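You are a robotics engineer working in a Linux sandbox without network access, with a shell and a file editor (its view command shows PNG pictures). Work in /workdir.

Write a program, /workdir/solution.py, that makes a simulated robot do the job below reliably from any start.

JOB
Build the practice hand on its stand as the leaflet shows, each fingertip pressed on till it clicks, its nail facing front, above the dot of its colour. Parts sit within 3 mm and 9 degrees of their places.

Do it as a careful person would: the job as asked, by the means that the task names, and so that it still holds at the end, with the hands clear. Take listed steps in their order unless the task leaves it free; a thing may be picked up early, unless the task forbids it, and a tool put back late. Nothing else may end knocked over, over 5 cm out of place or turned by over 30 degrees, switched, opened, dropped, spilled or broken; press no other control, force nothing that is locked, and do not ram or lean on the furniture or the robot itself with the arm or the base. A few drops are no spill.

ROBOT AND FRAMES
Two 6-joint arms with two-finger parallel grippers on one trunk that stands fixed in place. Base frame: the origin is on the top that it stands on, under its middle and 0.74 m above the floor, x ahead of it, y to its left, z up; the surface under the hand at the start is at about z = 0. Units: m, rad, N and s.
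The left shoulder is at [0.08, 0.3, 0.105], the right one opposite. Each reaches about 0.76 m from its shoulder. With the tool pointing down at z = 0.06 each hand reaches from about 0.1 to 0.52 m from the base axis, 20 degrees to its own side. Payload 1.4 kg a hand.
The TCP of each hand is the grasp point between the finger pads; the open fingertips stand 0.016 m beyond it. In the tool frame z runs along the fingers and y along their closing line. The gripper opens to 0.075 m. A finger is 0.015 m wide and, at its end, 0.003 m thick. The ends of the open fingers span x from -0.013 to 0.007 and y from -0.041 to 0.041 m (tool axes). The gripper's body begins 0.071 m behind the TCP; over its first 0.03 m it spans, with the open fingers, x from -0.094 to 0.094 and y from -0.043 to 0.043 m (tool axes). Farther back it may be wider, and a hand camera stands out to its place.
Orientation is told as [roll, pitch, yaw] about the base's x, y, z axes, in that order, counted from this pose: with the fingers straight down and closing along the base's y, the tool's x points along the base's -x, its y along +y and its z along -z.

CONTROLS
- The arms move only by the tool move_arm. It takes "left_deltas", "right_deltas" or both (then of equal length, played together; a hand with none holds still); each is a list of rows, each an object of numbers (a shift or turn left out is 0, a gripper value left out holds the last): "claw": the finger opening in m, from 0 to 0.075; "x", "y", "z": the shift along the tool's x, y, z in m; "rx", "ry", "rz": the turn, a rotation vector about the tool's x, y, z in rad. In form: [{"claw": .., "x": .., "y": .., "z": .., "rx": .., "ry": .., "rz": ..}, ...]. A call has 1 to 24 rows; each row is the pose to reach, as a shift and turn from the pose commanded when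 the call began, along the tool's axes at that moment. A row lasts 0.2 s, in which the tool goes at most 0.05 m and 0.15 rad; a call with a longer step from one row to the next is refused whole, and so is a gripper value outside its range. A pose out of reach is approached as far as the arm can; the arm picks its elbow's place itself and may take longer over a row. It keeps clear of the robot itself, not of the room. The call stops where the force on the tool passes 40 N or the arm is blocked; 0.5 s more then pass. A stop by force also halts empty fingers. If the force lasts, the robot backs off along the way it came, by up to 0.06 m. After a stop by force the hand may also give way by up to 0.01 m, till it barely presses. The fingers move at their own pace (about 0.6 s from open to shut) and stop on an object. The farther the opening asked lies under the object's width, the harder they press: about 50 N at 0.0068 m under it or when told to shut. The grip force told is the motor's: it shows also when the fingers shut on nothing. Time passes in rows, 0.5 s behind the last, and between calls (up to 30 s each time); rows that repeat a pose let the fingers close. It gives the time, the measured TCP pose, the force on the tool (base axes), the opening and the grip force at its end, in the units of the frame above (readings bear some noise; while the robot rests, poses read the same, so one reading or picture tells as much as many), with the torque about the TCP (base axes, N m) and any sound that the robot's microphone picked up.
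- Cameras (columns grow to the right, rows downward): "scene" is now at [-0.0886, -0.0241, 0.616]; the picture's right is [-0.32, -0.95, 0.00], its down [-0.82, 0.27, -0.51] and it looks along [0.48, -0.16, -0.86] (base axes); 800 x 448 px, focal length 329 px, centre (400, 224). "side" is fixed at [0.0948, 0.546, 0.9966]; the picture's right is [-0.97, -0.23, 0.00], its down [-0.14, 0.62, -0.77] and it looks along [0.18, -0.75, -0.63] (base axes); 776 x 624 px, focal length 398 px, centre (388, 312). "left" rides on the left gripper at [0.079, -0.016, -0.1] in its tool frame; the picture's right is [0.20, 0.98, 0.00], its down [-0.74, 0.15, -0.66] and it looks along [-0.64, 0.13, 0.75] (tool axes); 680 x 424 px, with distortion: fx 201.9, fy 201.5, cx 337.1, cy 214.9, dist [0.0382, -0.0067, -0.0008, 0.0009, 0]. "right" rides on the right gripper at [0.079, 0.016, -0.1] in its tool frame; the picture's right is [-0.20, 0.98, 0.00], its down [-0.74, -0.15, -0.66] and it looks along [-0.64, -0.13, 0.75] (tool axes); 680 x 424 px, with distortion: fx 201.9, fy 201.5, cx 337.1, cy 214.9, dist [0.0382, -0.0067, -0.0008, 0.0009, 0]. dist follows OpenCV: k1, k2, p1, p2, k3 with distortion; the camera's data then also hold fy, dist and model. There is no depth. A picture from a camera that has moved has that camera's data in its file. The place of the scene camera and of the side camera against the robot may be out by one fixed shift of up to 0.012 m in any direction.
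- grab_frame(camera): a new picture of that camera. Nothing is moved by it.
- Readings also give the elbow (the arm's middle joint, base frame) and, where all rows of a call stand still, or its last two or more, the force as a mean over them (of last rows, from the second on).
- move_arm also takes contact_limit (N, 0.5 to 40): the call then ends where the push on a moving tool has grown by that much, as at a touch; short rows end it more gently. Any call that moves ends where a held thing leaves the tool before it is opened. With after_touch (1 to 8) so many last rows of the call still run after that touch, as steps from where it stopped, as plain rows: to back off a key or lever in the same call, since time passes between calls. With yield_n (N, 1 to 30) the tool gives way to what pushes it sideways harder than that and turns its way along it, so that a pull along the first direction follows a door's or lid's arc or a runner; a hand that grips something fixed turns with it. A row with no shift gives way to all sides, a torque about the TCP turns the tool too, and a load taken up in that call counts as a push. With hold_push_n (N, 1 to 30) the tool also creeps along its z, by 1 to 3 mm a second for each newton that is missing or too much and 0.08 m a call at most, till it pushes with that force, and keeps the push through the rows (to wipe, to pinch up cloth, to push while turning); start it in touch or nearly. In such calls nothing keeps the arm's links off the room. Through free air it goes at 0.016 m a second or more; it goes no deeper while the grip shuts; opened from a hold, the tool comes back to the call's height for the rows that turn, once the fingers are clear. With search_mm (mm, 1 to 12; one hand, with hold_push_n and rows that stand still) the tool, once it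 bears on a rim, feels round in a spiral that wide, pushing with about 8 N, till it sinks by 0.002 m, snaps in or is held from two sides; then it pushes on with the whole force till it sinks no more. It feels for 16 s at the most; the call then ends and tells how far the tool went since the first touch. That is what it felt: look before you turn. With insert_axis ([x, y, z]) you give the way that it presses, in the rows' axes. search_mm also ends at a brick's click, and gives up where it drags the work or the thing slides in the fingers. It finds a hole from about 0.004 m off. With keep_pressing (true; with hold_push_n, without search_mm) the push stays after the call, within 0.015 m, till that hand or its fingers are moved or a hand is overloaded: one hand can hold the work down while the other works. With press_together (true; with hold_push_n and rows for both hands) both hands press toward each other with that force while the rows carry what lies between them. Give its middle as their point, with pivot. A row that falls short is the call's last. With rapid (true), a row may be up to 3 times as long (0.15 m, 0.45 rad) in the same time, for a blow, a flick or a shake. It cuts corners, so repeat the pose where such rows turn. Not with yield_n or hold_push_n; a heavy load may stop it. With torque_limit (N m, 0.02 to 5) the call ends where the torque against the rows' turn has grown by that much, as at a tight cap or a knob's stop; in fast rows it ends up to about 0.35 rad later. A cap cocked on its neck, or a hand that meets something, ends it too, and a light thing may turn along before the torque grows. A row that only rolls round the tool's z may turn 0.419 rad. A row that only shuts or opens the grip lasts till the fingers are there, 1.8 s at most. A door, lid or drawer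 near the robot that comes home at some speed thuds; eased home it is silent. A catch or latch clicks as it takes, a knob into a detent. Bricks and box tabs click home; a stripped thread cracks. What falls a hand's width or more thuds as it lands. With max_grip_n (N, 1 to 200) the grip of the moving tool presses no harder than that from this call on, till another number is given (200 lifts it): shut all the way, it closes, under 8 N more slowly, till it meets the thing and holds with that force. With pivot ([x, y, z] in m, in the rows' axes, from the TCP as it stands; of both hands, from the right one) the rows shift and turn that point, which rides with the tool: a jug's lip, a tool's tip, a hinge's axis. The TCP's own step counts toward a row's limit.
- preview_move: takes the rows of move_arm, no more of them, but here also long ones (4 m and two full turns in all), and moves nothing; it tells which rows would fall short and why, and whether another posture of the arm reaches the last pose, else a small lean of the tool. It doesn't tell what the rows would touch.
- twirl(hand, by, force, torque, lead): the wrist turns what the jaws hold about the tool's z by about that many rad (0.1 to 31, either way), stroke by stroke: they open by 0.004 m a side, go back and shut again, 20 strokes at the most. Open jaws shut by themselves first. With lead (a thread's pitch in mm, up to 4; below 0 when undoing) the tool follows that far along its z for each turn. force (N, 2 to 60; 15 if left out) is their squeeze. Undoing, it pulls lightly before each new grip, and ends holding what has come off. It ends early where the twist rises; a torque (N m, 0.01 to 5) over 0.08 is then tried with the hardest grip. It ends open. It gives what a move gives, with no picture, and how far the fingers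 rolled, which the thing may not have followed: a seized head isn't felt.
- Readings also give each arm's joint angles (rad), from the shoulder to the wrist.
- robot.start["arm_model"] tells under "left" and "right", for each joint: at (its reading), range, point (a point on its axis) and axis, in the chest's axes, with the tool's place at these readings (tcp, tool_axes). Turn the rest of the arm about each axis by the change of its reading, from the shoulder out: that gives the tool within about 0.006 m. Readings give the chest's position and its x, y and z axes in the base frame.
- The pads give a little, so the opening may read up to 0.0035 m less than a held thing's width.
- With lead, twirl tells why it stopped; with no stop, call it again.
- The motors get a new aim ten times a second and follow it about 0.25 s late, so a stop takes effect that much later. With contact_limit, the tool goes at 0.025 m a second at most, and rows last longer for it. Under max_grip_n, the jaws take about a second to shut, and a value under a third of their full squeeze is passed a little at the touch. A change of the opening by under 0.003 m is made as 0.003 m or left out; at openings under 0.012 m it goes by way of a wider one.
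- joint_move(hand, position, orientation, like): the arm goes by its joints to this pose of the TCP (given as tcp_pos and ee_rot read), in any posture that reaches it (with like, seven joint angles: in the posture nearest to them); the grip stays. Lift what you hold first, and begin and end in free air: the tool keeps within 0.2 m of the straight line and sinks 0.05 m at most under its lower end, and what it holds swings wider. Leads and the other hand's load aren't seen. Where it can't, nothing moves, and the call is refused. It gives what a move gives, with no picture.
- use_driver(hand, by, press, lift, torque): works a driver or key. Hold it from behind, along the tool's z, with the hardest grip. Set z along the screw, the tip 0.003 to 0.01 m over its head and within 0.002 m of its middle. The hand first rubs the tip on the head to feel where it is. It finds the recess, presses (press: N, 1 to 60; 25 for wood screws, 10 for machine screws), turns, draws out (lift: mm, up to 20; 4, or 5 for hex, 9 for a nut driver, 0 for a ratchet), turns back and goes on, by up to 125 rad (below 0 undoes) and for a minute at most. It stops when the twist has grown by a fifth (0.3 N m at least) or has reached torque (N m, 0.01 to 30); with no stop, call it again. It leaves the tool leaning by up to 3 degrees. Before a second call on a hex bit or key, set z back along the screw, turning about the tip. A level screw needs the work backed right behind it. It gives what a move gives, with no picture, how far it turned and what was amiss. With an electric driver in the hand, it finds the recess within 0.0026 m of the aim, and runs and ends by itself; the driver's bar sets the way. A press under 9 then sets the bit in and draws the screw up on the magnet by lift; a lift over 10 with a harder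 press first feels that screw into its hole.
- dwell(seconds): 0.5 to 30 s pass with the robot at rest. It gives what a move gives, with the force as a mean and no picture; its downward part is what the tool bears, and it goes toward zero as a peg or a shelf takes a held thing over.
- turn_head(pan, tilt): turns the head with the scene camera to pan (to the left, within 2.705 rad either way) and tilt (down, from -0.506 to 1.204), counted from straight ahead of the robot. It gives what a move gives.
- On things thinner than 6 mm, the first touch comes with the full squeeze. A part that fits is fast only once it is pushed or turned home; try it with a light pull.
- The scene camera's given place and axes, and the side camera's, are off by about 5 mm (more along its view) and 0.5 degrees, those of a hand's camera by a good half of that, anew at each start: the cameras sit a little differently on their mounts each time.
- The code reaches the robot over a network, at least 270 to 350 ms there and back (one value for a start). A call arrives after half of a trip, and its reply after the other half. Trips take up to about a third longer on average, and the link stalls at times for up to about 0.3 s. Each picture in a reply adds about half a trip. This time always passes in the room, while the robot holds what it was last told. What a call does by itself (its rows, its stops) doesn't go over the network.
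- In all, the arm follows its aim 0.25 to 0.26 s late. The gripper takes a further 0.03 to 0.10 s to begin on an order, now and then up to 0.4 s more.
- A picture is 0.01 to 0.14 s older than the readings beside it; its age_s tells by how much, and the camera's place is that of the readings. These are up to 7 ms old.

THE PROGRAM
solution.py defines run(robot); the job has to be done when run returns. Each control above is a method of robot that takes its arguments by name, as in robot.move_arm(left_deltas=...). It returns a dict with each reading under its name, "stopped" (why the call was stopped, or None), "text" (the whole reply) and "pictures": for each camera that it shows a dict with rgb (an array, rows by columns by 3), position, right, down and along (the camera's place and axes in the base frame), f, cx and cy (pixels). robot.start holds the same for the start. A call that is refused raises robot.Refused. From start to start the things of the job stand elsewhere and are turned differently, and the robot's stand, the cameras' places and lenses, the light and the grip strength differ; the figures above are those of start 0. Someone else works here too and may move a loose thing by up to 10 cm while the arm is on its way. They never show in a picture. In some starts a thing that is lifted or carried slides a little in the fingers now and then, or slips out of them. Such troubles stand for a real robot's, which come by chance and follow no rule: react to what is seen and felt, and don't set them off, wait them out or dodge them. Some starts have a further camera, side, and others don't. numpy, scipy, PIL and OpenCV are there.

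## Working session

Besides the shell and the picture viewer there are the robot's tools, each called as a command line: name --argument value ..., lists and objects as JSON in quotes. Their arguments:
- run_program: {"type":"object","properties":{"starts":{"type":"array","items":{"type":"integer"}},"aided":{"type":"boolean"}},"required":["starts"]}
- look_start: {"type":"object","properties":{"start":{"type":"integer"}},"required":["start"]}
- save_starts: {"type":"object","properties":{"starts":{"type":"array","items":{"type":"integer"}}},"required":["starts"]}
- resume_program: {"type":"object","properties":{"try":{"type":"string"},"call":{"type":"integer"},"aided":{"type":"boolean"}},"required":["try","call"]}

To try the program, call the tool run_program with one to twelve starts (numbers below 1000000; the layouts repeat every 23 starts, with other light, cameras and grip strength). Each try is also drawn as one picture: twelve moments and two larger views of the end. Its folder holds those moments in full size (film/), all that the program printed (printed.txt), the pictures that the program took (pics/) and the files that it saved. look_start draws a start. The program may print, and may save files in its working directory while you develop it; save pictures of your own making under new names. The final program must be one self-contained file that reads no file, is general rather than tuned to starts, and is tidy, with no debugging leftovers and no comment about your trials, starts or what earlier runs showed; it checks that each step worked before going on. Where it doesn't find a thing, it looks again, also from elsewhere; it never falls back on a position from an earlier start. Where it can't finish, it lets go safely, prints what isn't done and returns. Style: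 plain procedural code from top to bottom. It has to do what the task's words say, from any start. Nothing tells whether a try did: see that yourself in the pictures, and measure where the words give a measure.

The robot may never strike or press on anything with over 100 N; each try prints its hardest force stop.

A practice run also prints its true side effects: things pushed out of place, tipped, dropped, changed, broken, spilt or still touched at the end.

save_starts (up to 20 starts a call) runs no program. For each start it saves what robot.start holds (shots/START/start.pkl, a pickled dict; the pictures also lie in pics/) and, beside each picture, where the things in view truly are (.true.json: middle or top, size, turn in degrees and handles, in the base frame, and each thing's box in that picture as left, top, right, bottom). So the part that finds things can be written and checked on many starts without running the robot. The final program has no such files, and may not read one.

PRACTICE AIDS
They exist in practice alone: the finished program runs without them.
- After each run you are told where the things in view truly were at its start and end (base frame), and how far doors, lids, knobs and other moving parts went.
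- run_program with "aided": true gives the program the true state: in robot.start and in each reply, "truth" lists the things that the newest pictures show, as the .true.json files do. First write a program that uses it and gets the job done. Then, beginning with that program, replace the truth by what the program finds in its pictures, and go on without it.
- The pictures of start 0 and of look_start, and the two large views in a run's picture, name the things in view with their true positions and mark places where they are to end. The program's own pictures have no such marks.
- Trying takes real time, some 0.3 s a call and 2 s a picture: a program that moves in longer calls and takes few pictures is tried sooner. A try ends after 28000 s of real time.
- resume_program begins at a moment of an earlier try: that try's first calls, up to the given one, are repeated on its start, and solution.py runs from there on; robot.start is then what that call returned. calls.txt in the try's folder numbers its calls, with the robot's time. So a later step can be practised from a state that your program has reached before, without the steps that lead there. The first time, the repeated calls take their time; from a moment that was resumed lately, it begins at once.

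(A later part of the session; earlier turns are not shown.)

```bash
cd /workdir; cat src/f_track.py
```

```text
# ---------------------------------------------------------------- what is known, and how well

OFFSETS, FOOTING, MOUNTING, DRIFT = (slice(k, k + 6) for k in range(0, 24, 6))
ARM_DOUBT = np.array([12, 6, 10, 25, 28, 36, 6, 3, 2, 3, 3, 0, 2.5, 1.5, 4, 3, 3, 3, 0.8, 0.7, 0.7, 1.5, 1.5, 1.5]) * 0.001
EDGE_BIAS = 0.25
IN_SOCKET = doubt(0.3, 1.5, tilt=0.9, height=0.25)


def new_job(robot):
    job = dict(robot=robot, arms={}, things={}, room=[], clutter=np.zeros((1, 1), np.float32), random=np.random.default_rng(0), clicks=0,
               placed=set(), done=set(), surveys=0, tried=[])
    for k, hand in enumerate(HANDS):
        job['arms'][hand] = dict(at=slice(24 * k, 24 * k + 24), fix=np.zeros(24), way=np.zeros(6), lag=np.array([-PLAY, PLAY]),
                                 effort=np.zeros(6), aim=None, aim_known=False, last_look=None, tints=[], holds=None, refused=[])
    for k, name in enumerate(SHAPES):
        job['things'][name] = dict(at=slice(48 + 6 * k, 54 + 6 * k), on=None, pose=None)
    job['cov'] = np.diag(np.r_[ARM_DOUBT, ARM_DOUBT, np.zeros(6 * len(SHAPES))] ** 2)
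    note(job, robot.start)
    return job


def note(job, reading):
    job['reading'] = reading
    job['clicks'] += any(line.startswith('heard') and ('snap' in line or 'click' in line) for line in reading['text'].split('\n'))
    for hand, arm in job['arms'].items():
        arm['read'] = backward(FOOT[hand], read_tool(reading, hand))
        arm['sag'] = sag(arm['read'], arm['effort'])
        arm['gap'] = reading[hand + '_finger_gap']


def foot_of(job, hand):
    return nudged(FOOT[hand], FOOT_LEAN + job['arms'][hand]['fix'][FOOTING])


def misreading(arm):
    return arm['fix'][OFFSETS] + arm['fix'][DRIFT]


def joints_of(job, hand):
    """The angles at which the links truly stand."""
    arm = job['arms'][hand]
    return arm['read'] + arm['sag'] - BACKLASH * arm['way'] + misreading(arm)


def mount_of(job, hand):
    return nudged(MOUNT[hand], job['arms'][hand]['fix'][MOUNTING])


def where(job, name):
    """The pose of a thing or a tool in the base frame."""
    if name is None:
        return np.eye(4)
    if name in HANDS:
        return forward(foot_of(job, name), joints_of(job, name))
    return where(job, job['things'][name]['on']) @ job['things'][name]['pose']


def camera_of(job, hand):
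    return where(job, hand) @ mount_of(job, hand)


def slopes_of(job, name, T):
    """How pose T, which rides on a thing or a tool, is nudged by each of the unknowns."""
    slopes = np.zeros((6, len(job['cov'])))
    if name in HANDS:
        foot, own = foot_of(job, name), slopes[:, job['arms'][name]['at']]
        own[:, OFFSETS] = own[:, DRIFT] = joint_slopes(foot, joints_of(job, name), T)
        own[:, FOOTING] = swing(foot, T)
    elif name is not None:
        slopes = slopes_of(job, job['things'][name]['on'], T)
        slopes[:, job['things'][name]['at']] = swing(where(job, name), T)
    return slopes


def slopes_in_camera(job, hand, name):
    T = where(job, name)
    slopes = slopes_of(job, name, T) - slopes_of(job, hand, T)
    slopes[:, job['arms'][hand]['at']][:, MOUNTING] -= swing(camera_of(job, hand), T)
    return slopes


def put(job, name, on, T, spread):
    """Take a thing to be at T on another one (None: in the base frame), whatever was known of it before."""
    thing = job['things'][name]
    thing.update(on=on, pose=T, seat=T, play=spread)
    job['cov'][thing['at']] = job['cov'][:, thing['at']] = 0
    loosen(job, name, spread)


def forget(job, name):
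    put(job, name, None, None, np.zeros(6))


def loosen(job, name, spread):
    at = job['things'][name]['at']
    job['cov'][at, at] += np.diag(spread ** 2)


def fade(job, at, kept, spread):
    """Keep only a share of what is known of some unknowns; the rest of their spread comes anew."""
    job['cov'][at] *= kept
    job['cov'][:, at] *= kept
    job['cov'][at, at] += np.diag((1 - kept ** 2) * spread ** 2)


def shake(job, name, kept=0.8):
    """A touch may have moved a part within the play of its socket, and also all that it stands on."""
    while name in SEATS and job['things'][name]['seat'] is not None:
        thing = job['things'][name]
        thing['pose'] = nudged(thing['seat'], kept * offset(thing['seat'], thing['pose']))
        fade(job, thing['at'], kept, thing['play'])
        name = thing['on']
    if name in PLATES:
        loosen(job, name, doubt(0.3, 0.2, 0, 0))


def hand_over(job, name, on):
    """From now on the thing rides on another one, or on a tool; it stays where it is."""
    thing, T = job['things'][name], where(job, name)
    change = np.eye(len(job['cov']))
    change[thing['at']] = slopes_of(job, name, T) - slopes_of(job, on, T)
    job['cov'] = change @ job['cov'] @ change.T
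    thing.update(on=on, pose=inverse(where(job, on)) @ T, seat=None)


def known(job):
    return [name for name, thing in job['things'].items() if thing['pose'] is not None]


def snapshot(job):
    return {hand: job['arms'][hand]['fix'] for hand in HANDS}, {name: job['things'][name]['pose'] for name in known(job)}


def restore(job, saved, change):
    for hand, fix in saved[0].items():
        job['arms'][hand]['fix'] = fix + change[job['arms'][hand]['at']]
    for name, T in saved[1].items():
        job['things'][name]['pose'] = nudged(T, change[job['things'][name]['at']])


def scene_in_camera(job, hand):
    """The known things, then the hand's own gripper, each with its pose in the camera's frame."""
    tool = inverse(mount_of(job, hand))
    world = tool @ inverse(where(job, hand))
    jaws = [(JAWS[side], tool @ shift(0, side * job['arms'][hand]['gap'] / 2, 0)) for side in (-1, 1)]
    return [(SHAPES[name], world @ where(job, name)) for name in known(job)] + jaws + [(GRIPPER, tool)]


def nearest_steps(line, expected, width):
    """Of each outline point's colour steps the one that suits best near the expected place, and its weight."""
    weight = line['suit'] * np.exp(-0.5 * ((line['steps'] - expected[:, None]) / width) ** 2)
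    best = weight.argmax(1)[:, None]
    return np.take_along_axis(line['steps'], best, 1)[:, 0], np.take_along_axis(weight, best, 1)[:, 0]


def trace(view, placed, k, width):
    """The outline of placed shape k with the colour steps found near it; None if too little of it shows."""
    shape, T = placed[k]
    size = shape['radius'] / max(norm(carry(T, shape['centre'])), 0.05) * view['f'][0]
    line = outline(view, placed, k, np.clip(size / 14, 1.2, 5) * (1.5 if width > 2 else 1))
    if len(line['uv']) < 8:
        return None
    line['steps'], line['suit'] = edge_profiles(view, line, int(2 * width + 2))
    line['slopes'] = pixel_slopes(view, T, line)
    return line


def backing(view, placed, k):
    """How many points of a placed shape's outline a view shows, and how many of them it bears out."""
    line = trace(view, placed, k, 1.2)
    return (0, 0) if line is None else (len(line['uv']), nearest_steps(line, np.zeros(len(line['uv'])), 1.2)[1].sum())


def share_of(counts):
    return counts[..., 1] / (counts[..., 0] + 10)


def fit_round(job, view, slopes, widths, change):
    """One round of matching outlines to a picture: the new change of the unknowns, its gain and the outlines."""
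    placed, order = scene_in_camera(job, view['hand']), known(job)
    lines = {name: trace(view, placed, order.index(name), width) for name, width in widths.items()}
    lines = {name: line for name, line in lines.items() if line is not None}
    if not lines:
        return change, 0 * job['cov'], lines
    A = np.vstack([slopes[name] for name in lines])
    spread, better = job['cov'] @ A.T, change
    for _ in range(3):
        firmness, pull = np.zeros((len(A), len(A))), np.zeros(len(A))
        for k, (name, line) in enumerate(lines.items()):
            J, at = line['slopes'], slice(6 * k, 6 * k + 6)
            step, weight = nearest_steps(line, J @ slopes[name] @ (better - change), widths[name])
            line['weight'], line['support'] = weight, weight.mean()
            weight = weight * ramp(weight.mean(), 0.12, 0.3) / widths[name] ** 2
            unbiased = weight[:, None] * (J - weight @ J / (weight.sum() + EDGE_BIAS ** -2))
            H = unbiased.T @ J
            blur = np.linalg.inv(np.eye(6) + H @ SHAPES[name]['blur'])
            firmness[at, at], pull[at] = blur @ H, blur @ unbiased.T @ step
        gain = spread @ np.linalg.inv(np.eye(len(A)) + firmness @ A @ spread)
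        better = gain @ (pull + firmness @ A @ change)
    return better, gain @ firmness @ spread.T, lines


def fit_view(job, view, names=None, tries=1):
    """Correct what is known by the outlines in a picture, and note in the view what support they found."""
    hand, order = view['hand'], known(job)
    placed, slopes, spreads = scene_in_camera(job, hand), {}, {}
    for name in order if names is None else names:
        shape, T = placed[order.index(name)]
        points = carry(T, shape['bulk'][::5])
        if norm(points).min() < 0.6 and (in_picture(view, pixels(view, points)) & (points[:, 2] > 0.02)).any():
            slopes[name] = slopes_in_camera(job, hand, name)
            spread = np.sqrt(np.diag(slopes[name] @ job['cov'] @ slopes[name].T))
            spreads[name] = norm([spread[:3].max(), spread[3:5].max() * shape['radius'], 0.0008]) / max(norm(points).mean(), 0.08) * view['f'][0]
    saved, results = snapshot(job), []
    rounds = int(np.clip(2.5 + 2 * np.log(max([1, *spreads.values()])), 2, 7))
    for attempt in range(tries):
        change = job['random'].multivariate_normal(np.zeros(len(job['cov'])), job['cov'] * (attempt > 0), method='eigh', check_valid='ignore')
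        for k in range(rounds):
            restore(job, saved, change)
            widths = {name: np.clip(1.2 + 1.3 * spread, 0.8, 12) ** (1 - k / (rounds - 1)) * 0.8 ** (k / (rounds - 1)) for name, spread in spreads.items()}
            change, gained, lines = fit_round(job, view, slopes, widths, change)
        results.append((sum(line['weight'].sum() for line in lines.values()), change, gained, lines))
    _, change, gained, lines = max(results, key=lambda result: result[0])
    restore(job, saved, change)
    job['cov'] = job['cov'] - (gained + gained.T) / 2
    view.update(lines=lines, camera=camera_of(job, hand))


def correct(job, slopes, error, noise):
    """Correct what is known by one measurement."""
    gain = job['cov'] @ slopes.T @ np.linalg.inv(slopes @ job['cov'] @ slopes.T + noise)
    restore(job, snapshot(job), gain @ error)
    gained = gain @ slopes @ job['cov']
    job['cov'] = job['cov'] - (gained + gained.T) / 2


def stance(job, hand):
    return {key: job['arms'][hand][key] for key in ('read', 'sag', 'way', 'gap')}


def take_shot(job, hand):
    """A picture of a hand's camera, taken with the arm at rest, and how the arm stood."""
    for _ in range(3):
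        picture = job['robot'].grab_frame(camera=hand)['pictures'][hand]
        if norm(offset(read_tool(job['reading'], hand) @ MOUNT[hand], camera_as_told(picture))[3:]) < 0.006:
            break
        note(job, job['robot'].dwell(seconds=0.5))
    job['arms'][hand]['tints'].append(table_tint(picture))
    return dict(hand=hand, picture=picture, stance=stance(job, hand))


def drift(job):
    """What the readings were last off by holds the less, the farther the arms have gone since."""
    for arm in job['arms'].values():
        kept = np.exp(-0.05 - norm(arm['read'] - arm['last_look']) / 0.4) if arm['last_look'] is not None else 0
        fade(job, slice(arm['at'].start + DRIFT.start, arm['at'].stop), kept, ARM_DOUBT[DRIFT])
        arm.update(fix=np.r_[arm['fix'][:DRIFT.start], kept * arm['fix'][DRIFT]], last_look=arm['read'])


def view_of(job, shot):
    drift(job)
    hand = shot['hand']
    return dict(prepare(shot['picture'], np.median(job['arms'][hand]['tints'], 0)), hand=hand, shot=shot, camera=camera_of(job, hand))


def revisit(job, shots):
    """Go through earlier pictures, each with its arm as it stood then."""
    now = {hand: stance(job, hand) for hand in HANDS}
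    try:
        for shot in shots:
            job['arms'][shot['hand']].update(shot['stance'])
            yield view_of(job, shot)
    finally:
        for hand in HANDS:
            job['arms'][hand].update(now[hand])


def look(job, hand, names=None, tries=1):
    view = view_of(job, take_shot(job, hand))
    fit_view(job, view, names, tries)
    return view


def support(view, name):
    """The share of a thing's outline that a view bore out; 1 if too little of it shows to tell."""
    line = view['lines'].get(name)
    return 1.0 if line is None or len(line['uv']) < 25 else line['weight'].mean()


def try_guesses(job, shots, guesses, spread, colour=None):
    """Fit each guess (name, what it rides on, pose) to the pictures; gives the shares of outline borne out, and the poses."""
    forks = [dict(job, **deepcopy({key: job[key] for key in ('arms', 'things', 'cov')})) for _ in guesses]
    for fork, guess in zip(forks, guesses):
        put(fork, *guess, spread)
    for _ in range(2):
        counts = np.zeros((len(forks), 2))
        for view in revisit(job, shots):
            for fork, (name, _, _), count in zip(forks, guesses, counts):
                fork['arms'][view['hand']].update(stance(job, view['hand']))
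                drift(fork)
                fit_view(fork, view, [name])
                for line in view['lines'].values():
                    weight = line['weight'] if colour is None else line['weight'][line['inner'] == colour]
                    count += len(weight), weight.sum()
    return share_of(counts), [fork['things'][name]['pose'] for fork, (name, _, _) in zip(forks, guesses)]


def find_roll(job, shots, name):
    """A finger is nearly round, so its turn about itself is told by its steel ends alone."""
    thing, angles = job['things'][name], np.arange(-90, 90, 6) * DEG
    shares, _ = try_guesses(job, shots, [(name, thing['on'], thing['pose'] @ spin(EZ, angle)) for angle in angles], doubt(1, 0.2, tilt=2), STEEL)
    shares = ndimage.gaussian_filter1d(shares, 1.2, mode='wrap')
    peak = np.angle(np.exp(2j * angles) @ np.maximum(shares - 0.6 * shares.max() - 0.4 * shares.min(), 0) ** 2) / 2
    thing['pose'] = thing['pose'] @ spin(EZ, peak)


def search_near(job, view, name, spread):
    """See whether a picture bears a thing out clearly better a little way from where it is taken to be."""
    thing, weight = job['things'][name], view['lines'][name]['weight']
    nudges = job['random'].normal(size=(16, 6)) @ spread.T * (np.arange(16) > 0)[:, None]
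    reach = 0.4 * norm(spread)
    shares, poses = try_guesses(job, [view['shot']], [(name, thing['on'], nudged(thing['pose'], d)) for d in nudges], reach)
    if shares.max() > 1.15 * share_of(np.array([len(weight), weight.sum()])) + 0.05:
        thing['pose'] = poses[shares.argmax()]
        loosen(job, name, reach / 2)
        return True
    return False
```

```bash
cd /workdir; cat tv.py zv.py rs.py; python tv.py 034_start0 v/a.png 106 108 109 110 111 112
```

```text
"tv.py run out n... : tile of drawn views"
import sys,cv2,numpy as np
r,out=sys.argv[1:3]; ims=[cv2.resize(cv2.imread(f'/workdir/runs/{r}/views/{int(n):03d}.jpg'),None,fx=.6,fy=.6,interpolation=cv2.INTER_AREA) for n in sys.argv[3:]]
k=min(3,len(ims))
while len(ims)%k: ims.append(ims[0]*0)
cv2.imwrite(out,np.vstack([np.hstack(ims[i:i+k]) for i in range(0,len(ims),k)]))
"zv.py run out zoom x y w h n... : raw crops of saved views"
import sys,pickle,cv2,numpy as np
r,out,z,x,y,w,h=sys.argv[1],sys.argv[2],*map(int,sys.argv[3:8]); ims=[]
for n in sys.argv[8:]:
    d=pickle.load(open(f'/workdir/runs/{r}/views/{int(n):03d}.pkl','rb')); im=cv2.imdecode(d['pic']['rgb'],1)[y:y+h,x:x+w,::-1]
    im=(255*(im/255.)**.75).astype(np.uint8)
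    im=cv2.resize(im,None,fx=z,fy=z,interpolation=cv2.INTER_CUBIC); cv2.putText(im,f"{n} {d['tag']}",(5,20),0,.55,(0,0,255),2); ims.append(im)
k=max(1,1500//(w*z))
while len(ims)%k and len(ims)>k: ims.append(ims[0]*0)
cv2.imwrite(out,np.vstack([np.hstack(ims[i:i+k]) for i in range(0,len(ims),k)]))
"shots from a run's pics"
exec(open('/workdir/t16.py').read().split("if __name__")[0])
def shots_of(run,lo,hi,job):
    grabs=[int(l.split()[0]) for l in open(f'runs/{run}/calls.txt') if 'grab_frame' in l]
    files=sorted(glob.glob(f'runs/{run}/pics/*.png')); files=[f for f in files if not os.path.basename(f).startswith('000')]
    assert len(files)==len(grabs),(len(files),len(grabs))
    out=[]
    for c,f in zip(grabs,files):
        if lo<=c<=hi:
            p=json.load(open(f[:-3]+'json')); p['rgb']=cv2.imread(f)[:,:,::-1].copy(); h=f.split('_')[-1][:-4]
            read=backward(FOOT[h],camera_as_told(p)@inverse(MOUNT[h]))
            out.append(dict(hand=h,picture=p,stance=dict(read=read,sag=sag(read),way=np.zeros(6),gap=job['arms'][h]['gap'])))
    return out
def show(job,shots,path,n=3,z=1,crop=None):
    ims=[]
    for v in revisit(job,shots):
        fork=dict(job,**deepcopy({k:job[k] for k in('arms','things','cov')})); fit_view(fork,v); ims.append(draw(v,v['lines'],z,crop,' '.join('%s %.0f'%(k[:3],100*l['support']) for k,l in v['lines'].items() if k in PLATES)))
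    tile(ims,n,path)
def load_view(run,n,key='state'):
    d=pickle.load(open(f'runs/{run}/views/{n:03d}.pkl','rb')); job=d[key]; p=dict(d['pic'],rgb=cv2.imdecode(d['pic']['rgb'],1))
    return job,d['hand'],dict(hand=d['hand'],picture=p,stance=stance(job,d['hand']))
```

View /workdir/v/a.png

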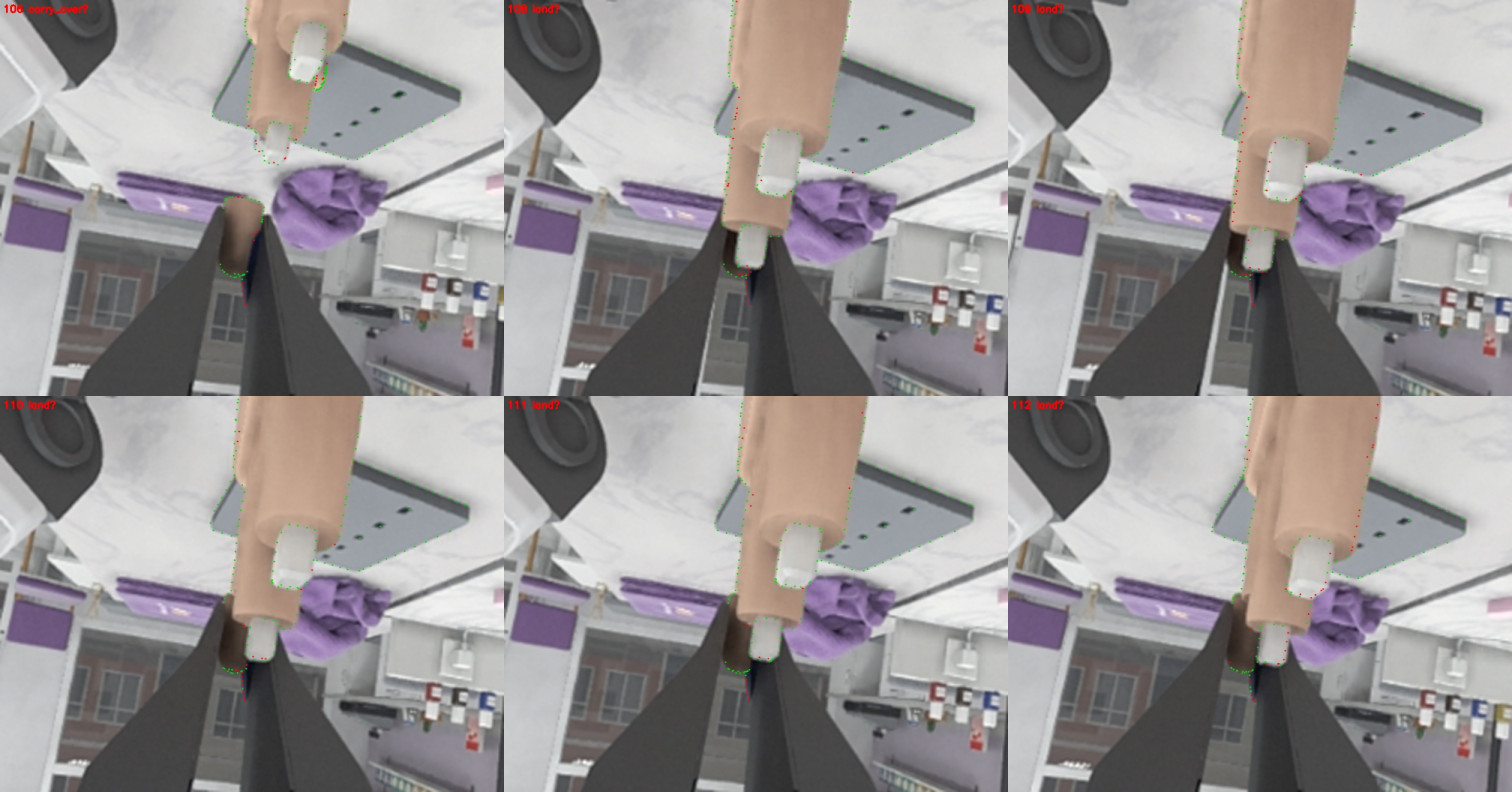

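```bash
cd /workdir; cat src/i_regrip.py src/i_plan.py
```

```text
# ---------------------------------------------------------------- choosing grips

BACK_OFF = 0.022
SLACK, LEEWAY = 0.003, 0.0014
END_ON = -40  # at this tilt of the tool its camera looks along a held part, and cannot tell how that leans


def peg_length(name):
    return abs(peg_of(name)[2]) * MM


def half_width(name, z, around):
    """Half the width of a part's body at height z (mm), along a line turned from front-to-back."""
    rows = SHAPES[name]['lofts'][0] / MM
    a, b, r = (np.interp(z, rows[:, 0], rows[:, k]) for k in (1, 2, 3))
    return (a - r) * abs(np.sin(around * DEG)) + (b - r) * abs(np.cos(around * DEG)) + r


def grip_spots(name):
    """Where a part can be held: height (mm), turn of the closing line from front-to-back (degrees), depth in the jaws (mm), cost."""
    if name == 'wrist':
        return [(z, around, depth, around / 90) for z in (32, 22) for around in (0, 90) for depth in (1, 8)]
    if name == 'palm':
        return [(z, around, depth, cost) for z, around, cost in ((68, 0, 0), (52, 0, 0.1), (36, 0, 0.4), (0, 90, 3), (-4, 90, 3)) for depth in (1, 8)]
    if name in FINGERS:
        length = FINGERS[name][0]
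        spots = [(length - 7, 9, 0.3), (length - 13, 6, 0.1), (0.6 * length, 2, 0), (0.6 * length, 11, 0.4)]
        return [(z, around, depth, cost + 0.5 * abs(np.sin(2 * around * DEG))) for z, depth, cost in spots for around in range(-75, 91, 15)]
    spots = [(11, 7, 0), (13, 10, 0.2), (11, 12.5, 0.6)]
    return [(z, around, depth, cost + 3 * abs(np.sin(2 * around * DEG))) for z, depth, cost in spots for around in range(-75, 91, 15)]


def grips_on(name):
    """Tool poses in a part's axes that hold it, with the width between the jaws and a cost for each."""
    tilts = np.r_[-120:-60:10, -60:61:5, 70:121:10]
    leans = np.array([spin(EY, -tilt * DEG) @ pose(POINTING_DOWN) for tilt in tilts])
    tools, widths, costs = [], [], []
    for z, around, depth, cost in grip_spots(name):
        width = round(4 * half_width(name, max(z, 5), around)) / 2 * MM
        for half_turn in (0, 180):
            each = shift(0, 0, z * MM) @ spin(EZ, (around + half_turn) * DEG) @ leans @ shift((0.5 + 0.2 * depth) * MM, 0, -depth * MM)
            fits = clearance([obstacle(SHAPES[name], np.eye(4))], balls_at(each, gripper_balls('left', width + 0.008)), 0.01) > 0.0015
            tools.append(each[fits])
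            widths.append(np.full(fits.sum(), width))
            costs.append(cost + ((tilts[fits] - 10) / 60) ** 2 + 1.5 * np.exp(-((tilts[fits] - END_ON) / 20) ** 2))
    return dict(tool=np.concatenate(tools), width=np.concatenate(widths), cost=np.concatenate(costs))


def grip_costs(job, hand, name, grips, place, obstacles=None):
    """What it costs to take or leave a part at a place with each grip; without obstacles, a quick guess."""
    tools, foot = where(job, place['on']) @ place['seat'] @ grips['tool'], foot_of(job, hand)
    rows = np.flatnonzero((tools[:, 2] @ CORNER_BALLS[0].T - CORNER_BALLS[1]).min(1) > 0)
    opening = LEEWAY if place['final'] else SLACK
    stages = [(tools[rows], opening), (tools[rows] @ shift(0, 0, -BACK_OFF), opening), (shift(0, 0, peg_length(name) + 0.012) @ tools[rows], -0.001)]
    angles = np.array([backward(foot, T) for T, _ in stages])
    frames = link_frames(foot, angles[0])
    effort = torques(frames, frames[-1][:, :3, 3], -25 * EZ * (place['final'] and name in TIPS))
    read = np.vstack([angles, [angles[0] + effort / STIFFNESS]]) - misreading(job['arms'][hand])
    ease = np.nan_to_num(np.minimum(read - LOWEST, HIGHEST - read).min((0, 2)))
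    room = np.where(ease > 0.05, 0.012, -1.0)
    if obstacles is not None:
        for q, opening in zip([*angles, angles[:2].mean(0)], [opening, opening, -0.001, opening]):
            for width in np.unique(grips['width']):
                some = np.flatnonzero((room > 0.0006) & (grips['width'][rows] == width))
                room[some] = np.minimum(room[some], room_for(job, hand, q[some], gripper_balls(hand, width + 2 * opening), obstacles, 0.012))
    costs = np.full(len(tools), np.inf, np.float32)
    cost = 0.002 / np.maximum(room, 0.0006) + 0.04 / np.maximum(ease, 0.05) + 0.3 * norm(effort[:, 3:]) + 0.6 * (obstacles is None)
    costs[rows] = np.where(room > 0.0006, cost, np.inf)
    return costs


CORNER_BALLS = np.array([(5, 0, 16, 1000), (-94, 0, -49, 1000), (88, 0, -113, 1000), (-44, 50, -79, 1000), (-44, -50, -79, 1000)]) * MM, np.array([0, 0, 24, 12, 12]) * MM


# ---------------------------------------------------------------- planning the way of a part

def resting_places(job, name):
    """Where a part can be put down to be taken anew: in its socket on the holder, or on a holder's top."""
    places, now, things = [], where(job, name), surroundings(job, 'left', [name, *HOLDERS])
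    if name not in TIPS:
        places += [dict(on=STORES[name][0], seat=STORES[name][1] @ spin(EZ, half), socket=True, cost=3) for half in (0, np.pi)]
    attitudes = [(np.eye(4), 2)] * (name in TIPS) + [(pose(now[:3, :3]), 2.5)] * int(abs(now[2, 2]) < 0.2)
    for T, cost in attitudes:
        T = moved(T, -carry(T, SHAPES[name]['centre']) * [1, 1, 0] - carry(T, SHAPES[name]['hull'])[:, 2].min() * EZ)
        span = norm(carry(T, SHAPES[name]['hull'])[:, :2]).max()
        for holder in HOLDERS:
            sockets = np.array([S[:3, 3] for on, S in STORES.values() if on == holder])
            for at in [np.array([x, y, 0]) for x in np.array([-1, 0, 1]) * (0.088 - span) for y in np.array([-1, 0, 1]) * (0.108 - span)]:
                ball = np.r_[carry(where(job, holder), at), span][None, None]
                if norm(sockets - at).min() > span + 0.018 and clearance(things, ball)[0] > 0.012:
                    places += [dict(on=holder, seat=shift(*at) @ spin(EZ, yaw) @ T, socket=False, cost=cost) for yaw in np.arange(0, 360, 30) * DEG + job['random'].random()]
    return [dict(place, final=False) for place in places]


def cheapest_chain(costs, grip_cost, place_cost, goals):
    """The cheapest way from the first place to a goal in at most three moves, as (cost, [(from, grip, to), ...])."""
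    best, chains = np.r_[0, np.full(len(costs) - 1, np.inf)], [[]] * len(costs)
    for _ in range(3):
        taking = best[:, None] + costs
        source = taking.argmin(0)
        leaving = taking.min(0) + grip_cost + costs + place_cost[:, None]
        grip = leaving.argmin(1)
        better = leaving.min(1) < best
        chains = [chains[source[grip[k]]] + [(source[grip[k]], grip[k], k)] if better[k] else chains[k] for k in range(len(costs))]
        best = np.minimum(best, leaving.min(1))
    goal = min(goals, key=lambda k: best[k])
    return best[goal], chains[goal]


def plan_moves(job, name):
    """The moves (hand, grip, place) that bring a part to its seat; empty if there are none."""
    grips, (on, seat) = grips_on(name), SEATS[name]
    count = len(grips['cost'])
    for T in [T for part, T in job['tried'] if part == name]:
        grips['cost'] += 0.7 * (np.einsum('nij,ij->n', grips['tool'][:, :3, :3], T[:3, :3]) > 1 + 2 * np.cos(12 * DEG))
    places = [dict(on=None, seat=where(job, name), final=False, cost=0)]
    places += [dict(on=on, seat=T, socket=True, final=True, cost=0) for T in alike(name, seat)]
    goals, obstacles = range(1, len(places)), [surroundings(job, hand, [name]) for hand in HANDS]
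    costs, checked = np.zeros((0, 2 * count), np.float32), set()
    for limit in (5.5, np.inf):
        costs = np.vstack([costs] + [np.concatenate([grip_costs(job, hand, name, grips, place) for hand in HANDS]) for place in places[len(costs):]])
        while True:
            cost, chain = cheapest_chain(costs, np.tile(grips['cost'], 2), np.array([place['cost'] for place in places]), goals)
            doubtful = {(k, grip // count) for a, grip, b in chain for k in (a, b)} - checked
            if not doubtful:
                break
            for k, side in doubtful:
                costs[k, side * count:][:count] = grip_costs(job, HANDS[side], name, grips, places[k], obstacles[side])
            checked |= doubtful
        if cost < limit:
            return [(HANDS[grip // count], {key: value[grip % count] for key, value in grips.items()}, dict(places[b], total=cost)) for _, grip, b in chain]
        places += resting_places(job, name)
    return []


# ---------------------------------------------------------------- finding ways

FREE = 0.022
JOINT_REACH = np.array([0.45, 0.45, 0.4, 0.27, 0.2, 0.14])
TUCKED = np.array([-0.6, 1.45, 1.45, 0, 0])


def carried_balls(job, hand, gap):
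    held = job['arms'][hand]['holds']
    balls = gripper_balls(hand, gap)
    return balls if held is None else np.vstack([balls, load_balls(held, job['things'][held]['pose'])])


def between(a, b, step=0.012):
    return np.linspace(a, b, int(norm((b - a) * JOINT_REACH) / step) + 2)


def way_out(job, hand, q, gap):
    """The straight way (joint angles, from q on) that leads best from a tight spot into free air."""
    foot, balls, obstacles = foot_of(job, hand), carried_balls(job, hand, gap), surroundings(job, hand)
    T, steps = forward(foot, q), np.arange(0, 0.125, 0.007)
    inward = unit((foot[:3, 3] - T[:3, 3]) * [1, 1, 0])
    best, most = q[None], -np.inf
    for way in (-T[:3, 2], EZ - T[:3, 2], EZ, EZ + inward, EZ - inward, EZ - T[:3, 2] - T[:3, 0], EZ - T[:3, 2] + T[:3, 0]):
        chain = backward(foot, np.array([moved(T, d * unit(way)) for d in steps]))
        room = room_for(job, hand, chain, balls, obstacles, FREE)
        worst = np.minimum.accumulate(room)
        gain = np.where(worst >= min(0.5 * room[0], room[0] - 0.001), room + 3 * (worst - room[0]) - 0.04 * steps, -np.inf)
        if gain.max() > most + 0.002:
            best, most = chain[:gain.argmax() + 1], gain.max()
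        if most > FREE - 0.004:
            break
    return best


def find_way(job, hand, start, goal, gap):
    """Corners (joint angles) of a free way from start to goal; None if none is found."""
    foot, random = foot_of(job, hand), job['random']
    balls, obstacles = carried_balls(job, hand, gap), surroundings(job, hand)
    misread = misreading(job['arms'][hand])
    ends = np.clip([start, goal], LOWEST + misread + 0.031, HIGHEST + misread - 0.031)
    slack = room_for(job, hand, ends, balls, obstacles)
    slack = np.minimum(0.7 * slack, slack - 0.001)

    def is_free(q):
        need = (slack + 0.12 * norm((q[:, None] - ends) * JOINT_REACH)).min(1)
        return room_for(job, hand, q, balls, obstacles) >= np.minimum(need, 0.027)

    def grow(tree, target):
        way = min(tree, key=lambda way: norm((way[-1] - target) * JOINT_REACH))
        line = between(way[-1], target)
        free = np.cumprod(is_free(line)).sum()
        tree.append(way + [target if free == len(line) else line[max(free - 3, 0)]])
        return free == len(line)

    trees = [[ends[0]]], [[ends[1]]]
    for k in range(300):
        end, tree = ends[k % 2], trees[k % 2]
        if grow(tree, trees[1 - k % 2][-1][-1]):
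            corners, way = trees[0][-1] + trees[1][-1][::-1], [ends[0]]
            while corners:
                farthest = next(n for n in range(len(corners))[::-1] if n == 0 or is_free(between(way[-1], corners[n])).all())
                way, corners = way + [corners[farthest]], corners[farthest + 1:]
            return way
        raised = backward(foot, moved(forward(foot, end), 0.1 * EZ))
        around = raised if k % 6 < 2 and np.isfinite(raised).all() else np.r_[end[0], TUCKED] if k % 6 < 4 else end
        grow(tree, around + (k > 3) * random.uniform(0.1, 0.6) * random.normal([0, -0.4, -0.4, -0.4, 0, 0]))
    return None


def get_clear(job, hand):
    """Leave a tight spot."""
    chain = way_out(job, hand, joints_of(job, hand), job['arms'][hand]['gap'])
    if len(chain) > 1:
        follow(job, hand, chain[1:])


def is_parked(job, hand):
    return abs(joints_of(job, hand) - PARKED[hand]).max() < 0.15


def park(job, hand):
    if not is_parked(job, hand):
        go_to(job, hand, PARKED[hand])


def travel(job, hand, goal, claw=None):
    park(job, OTHER[hand])
    go_to(job, hand, goal, claw)


def go_to(job, hand, goal, claw=None):
    """Take the arm to the goal (joint angles) through free air."""
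    get_clear(job, hand)
    corners = find_way(job, hand, joints_of(job, hand), goal, max(job['arms'][hand]['gap'], claw or 0))
    require(corners is not None, 'there is no free way')
    follow(job, hand, [q for a, b in zip(corners, corners[1:]) for q in [*between(a, b, 0.045)[1:], b]], claw)
```

```bash
cd /workdir; cat src/j_plates.py src/j_find.py
```

```text
# ---------------------------------------------------------------- maps of the table

def level_grid(middle, half, step, z):
    t = np.arange(-half, half + step / 2, step)
    return np.stack(np.broadcast_arrays(middle[0] + t, middle[1] + t[:, None], z), -1)


def add_known(job, view):
    """Note in a view how far the known things are at each pixel, and which colour they have there."""
    h, w = view['valid'].shape
    uv = np.stack(np.meshgrid(np.arange(0.5, w, 2), np.arange(0.5, h, 2)), -1)
    depth, colour, _ = cast_all(scene_in_camera(job, view['hand']), rays_at(view, uv.reshape(-1, 2)))
    depth, colour = (cv2.resize(x.reshape(uv.shape[:2]).astype(np.float32), (w, h), interpolation=cv2.INTER_NEAREST) for x in (depth.clip(0, 9), colour))
    view.update(colour=colour, free=np.where(grown(colour == DARK, 6) | (view['valid'] < 3), np.float32(0), depth))


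def grown(mask, by):
    return cv2.dilate(mask.astype(np.uint8), cv2.getStructuringElement(cv2.MORPH_ELLIPSE, (2 * by + 1,) * 2)) > 0


def seen_at(view, points, image):
    """The values of an image where points of the base frame show in a view; nan where they are hidden."""
    local = carry(inverse(view['camera']), points)
    uv = pixels(view, local).clip(-9, 9999)
    return np.where((sample(view['free'], uv) > local[..., 2] - 0.004) & (local[..., 2] > 0.02), sample(image, uv), np.float32('nan'))


def patch_mean(layer, step, x, y, a, b):
    """For each cell of a map, the mean over a patch of half sides a, b that lies at x, y from it."""
    x, y, a, b = (round(value / step) for value in (x, y, a, b))
    return cv2.warpAffine(cv2.blur(layer, (2 * a + 1, 2 * b + 1)), np.float32([[1, 0, -x], [0, 1, -y]]), layer.shape)


def best_places(grid, layers, pattern, angles, count):
    """Slide and turn a pattern over maps on a grid; gives its best places as (score, pose)."""
    n, step, scores = len(grid), grid[0, 1, 0] - grid[0, 0, 0], []
    for angle in angles:
        M = cv2.getRotationMatrix2D(((n - 1) / 2,) * 2, angle, 1)
        score = pattern([cv2.warpAffine(layer, M, (n, n)) for layer in layers], step)
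        scores.append(cv2.warpAffine(score, M, (n, n), flags=cv2.WARP_INVERSE_MAP | cv2.INTER_LINEAR))
    best, places = np.max(scores, 0), []
    for _ in range(count):
        at = np.unravel_index(best.argmax(), best.shape)
        places.append((best[at], pose(turn(EZ * DEG * angles[np.argmax([score[at] for score in scores])]), grid[at])))
        best[norm(grid - grid[at]) < 0.12] = -np.inf
    return places


# ---------------------------------------------------------------- finding the leaflet, the stand and the holders

def dots_pattern(layers, step):
    return np.mean([patch_mean(layer, step, x * MM, -36 * MM, 0.004, 0.004) for layer, (x, _, _) in zip(layers, SOCKETS.values())], 0)


def holder_pattern(layers, step):
    """Four straight edges that are darker on their inner side, and nothing but grey and skin between them."""
    light, shown, foreign = layers
    score = -1.5 * patch_mean(foreign, step, 0, 0, 0.09, 0.11)
    for axis, out, along in ((1, 0.105, 0.11), (0, 0.125, 0.09)):
        rise, askew = (np.roll(light, -1, k) - np.roll(light, 1, k) for k in (axis, 1 - axis))
        sure = np.roll(shown, -1, axis) * np.roll(shown, 1, axis) > 0.99
        for side in (-1, 1):
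            edge = np.where(sure, ramp(side * rise - 2 * abs(askew), 0.02, 0.1), np.float32(0.2))
            edge = cv2.dilate(edge, np.ones((1, 5) if axis else (5, 1), np.uint8))
            score += patch_mean(edge, step, *((side * out, 0, 0, along) if axis else (0, side * out, along, 0))) / 4
    return score


def sight_plates(job, view):
    """Places at which a view seems to show a holder or a row of dots, with the names that they could have."""
    add_known(job, view)
    grid = level_grid(view['camera'][:3, 3], 0.56, 0.004, PLATES['stand'] * MM)
    dots = [np.nan_to_num(seen_at(view, grid, view['like'][colour]), nan=0.1) for colour, _ in TIPS.values()]
    stands = best_places(grid, dots, dots_pattern, range(0, 360, 6), 2)
    grid = grid * [1, 1, 0.4]
    light = view['like'][WHITE] / 4
    foreign = np.max([ramp(light, -0.2, -0.1), ramp(light, -1.0, -1.2), ramp(view['depth'], 0.15, 0.25)], 0) * ~grown(view['like'][SKIN] > 0.3, 1)
    layers = [np.nan_to_num(seen_at(view, grid, image)) for image in (light, np.ones_like(light), foreign)]
    holders = best_places(grid, layers, holder_pattern, range(0, 180, 4), 3)
    sightings = [(score, T, HOLDERS) for score, T in holders]
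    for score, T in stands:
        drawn_palm = seen_at(view, carry(T, on_leaflet(np.linspace((-25, 43), (45, 43), 15) * MM)), view['like'][SKIN])
        sightings.append((score, T, ('stand', 'leaflet') if np.nan_to_num(drawn_palm).mean() > 0.3 else ('stand',)))
    return [dict(score=score, pose=T, names=names, local=carry(inverse(view['camera']), T[:3, 3])) for score, T, names in sightings if score > 0.4]


def agreed(sightings, name, taken):
    """The sightings of a plate that agree best on one place which is not taken yet."""
    sightings = [each for each in sightings if name in each['names'] and all(norm(each['pose'][:2, 3] - T[:2, 3]) > 0.11 for T in taken)]
    fold, groups = 2 if name in HOLDERS else 1, []
    for lead in sightings:
        offsets = [offset(lead['pose'], each['pose']) for each in sightings]
        groups.append([lead] + [each for each, d in zip(sightings, offsets) if each is not lead and norm(d[:2]) < 0.085 and np.cos(fold * d[5]) > np.cos(fold * 0.3)])
    return max(groups, key=lambda group: sum(each['score'] - 0.4 for each in group) + group[0]['score'], default=[])


def fit_all(job, shots, names=None):
    for view in revisit(job, shots):
        fit_view(job, view, names)


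def find_plates(job, shots, names):
    """Find these plates in the pictures, and set the arms' cameras right by them."""
    sightings = [dict(each, shot=k) for k, view in enumerate(revisit(job, shots)) for each in sight_plates(job, view)]
    found = []
    for name in names:
        group = agreed(sightings, name, [where(job, other) for other in known(job) if other in PLATES])
        if len(group) > (name != 'leaflet'):
            put(job, name, None, pose(group[0]['pose'][:3, :3], [*group[0]['pose'][:2, 3], PLATES[name] * MM]), doubt(40, 6, 0.05, 0.1))
            found += [dict(each, name=name) for each in group]
    for k, view in enumerate(revisit(job, shots)):
        for each in [each for each in found if each['shot'] == k]:
            T = inverse(camera_of(job, view['hand'])) @ where(job, each['name'])
            noise = 0.007 ** 2 * np.eye(3) + 0.01 * np.outer(each['local'], each['local'])
            correct(job, T[:3, :3] @ slopes_in_camera(job, view['hand'], each['name'])[:3], each['local'] - T[:3, 3], noise)
    fit_all(job, shots)


def tell_holders(job, shots):
    """The holders look alike, also when turned round: their sockets and the parts in them tell which is which."""
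    places = [where(job, name) @ shift(0, 0, -PLATES[name] * MM) for name in HOLDERS]
    tries = [(name, T @ spin(EZ, half) @ shift(0, 0, PLATES[name] * MM)) for name in HOLDERS for T in places for half in (0, np.pi)]
    counts = [0] * len(tries)
    for view in revisit(job, shots):
        gripper = scene_in_camera(job, view['hand'])[-3:]
        for k, (name, T) in enumerate(tries):
            T = inverse(view['camera']) @ T
            bare, parts = [(SHAPES[name], T)] + gripper, [(SHAPES[part], T @ S) for part, (on, S) in STORES.items() if on == name]
            counts[k] = counts[k] + np.array([backing(view, bare, 0)] + [backing(view, parts + bare, n) for n in range(len(parts))])
    merit = np.reshape([np.maximum(share_of(each) - 0.2, 0).sum() for each in counts], (2, 2, 2))
    swapped = int(merit[0, 1].max() + merit[1, 0].max() > merit[0, 0].max() + merit[1, 1].max())
    for k, name in enumerate(HOLDERS):
        put(job, name, None, tries[4 * k + 2 * (k ^ swapped) + merit[k, k ^ swapped].argmax()][1], doubt(4, 1, 0.05, 0.1))


def expected_place(job, name):
    """Where a part should be: what it rides on, its pose there and the spread of that."""
    if name not in job['placed']:
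        return *STORES[name], IN_SOCKET
    on, seat = SEATS[name]
    return (on, seat, IN_SOCKET) if name in job['done'] else (on, seat @ shift(0, 0, 0.004), doubt(0.5, 2, height=2))


def check_things(job, shots, names):
    """Forget those of these things that the pictures do not bear out."""
    fit_all(job, shots)
    order, counts = known(job), 0
    for view in revisit(job, shots):
        placed = scene_in_camera(job, view['hand'])
        counts = counts + np.array([backing(view, placed, order.index(name)) for name in names])
    for name, share in zip(names, share_of(counts)):
        if share < 0.25 or job['things'][name]['on'] not in (None, *known(job)):
            forget(job, name)


# ---------------------------------------------------------------- finding things

SURVEYS = {hand: [np.array([swivel * SIDE[hand], -0.1, 1.3, 1.5, 0.55 * side * SIDE[hand], -1.95 * side * SIDE[hand]])
                  for swivel, side in ((1.3, 1), (0.6, 1), (-0.1, 1), (-0.75, 1), (-0.5, -1), (0.4, -1))] for hand in HANDS}


def rise(job, hand):
    """Lift the tool straight up, to above everything on the table."""
    now, q = where(job, hand), joints_of(job, hand)
    across = turn(EZ * q[0])[:, 1]
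    height = np.linspace(0, max(0.34 - now[2, 3], 0), 12)[1:]
    follow(job, hand, backward(foot_of(job, hand), np.array([pose(turn(-across * 3.6 * h) @ now[:3, :3], now[:3, 3] + h * EZ) for h in height])))


def swing_to(job, hand, goal):
    """Go from one high posture to another, with the jaws kept up on the way."""
    path = between(joints_of(job, hand), goal, 0.04)[1:]
    path[:-1, 3] = np.minimum(path[:-1, 3], 1.1 + 0.25 * abs(path[:-1, 5]))
    follow(job, hand, path)


def viewpoint(job, hand, target, distance, side):
    """Joint angles that show the target to the hand's camera from about that side (a unit vector); None if there are none."""
    random, count = job['random'], 1200
    back = unit(side + random.normal(0, 0.15, (count, 3)))
    ray = unit(np.c_[random.uniform(-0.5, 0.5, count), random.uniform(-0.55, 0, count), np.ones(count)])

    def axes(z, other):
        x = unit(np.cross(other, z))
        return np.stack([x, np.cross(z, x), z], -1)

    cameras = np.tile(np.eye(4), (count, 1, 1))
    cameras[:, :3, :3] = axes(-back, random.normal(size=(count, 3))) @ axes(ray, EY).transpose(0, 2, 1)
    cameras[:, :3, 3] = target + distance * back
    q = backward(foot_of(job, hand), cameras @ inverse(mount_of(job, hand)))
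    room = room_for(job, hand, q, carried_balls(job, hand, job['arms'][hand]['gap']), surroundings(job, hand))
    cost = 2 * norm(back - side) + norm((q - joints_of(job, hand)) * JOINT_REACH) + 0.5 * norm(ray - unit(EZ - 0.25 * EY))
    return q[np.where(room > FREE, cost, np.inf).argmin()] if (room > FREE).any() else None
```

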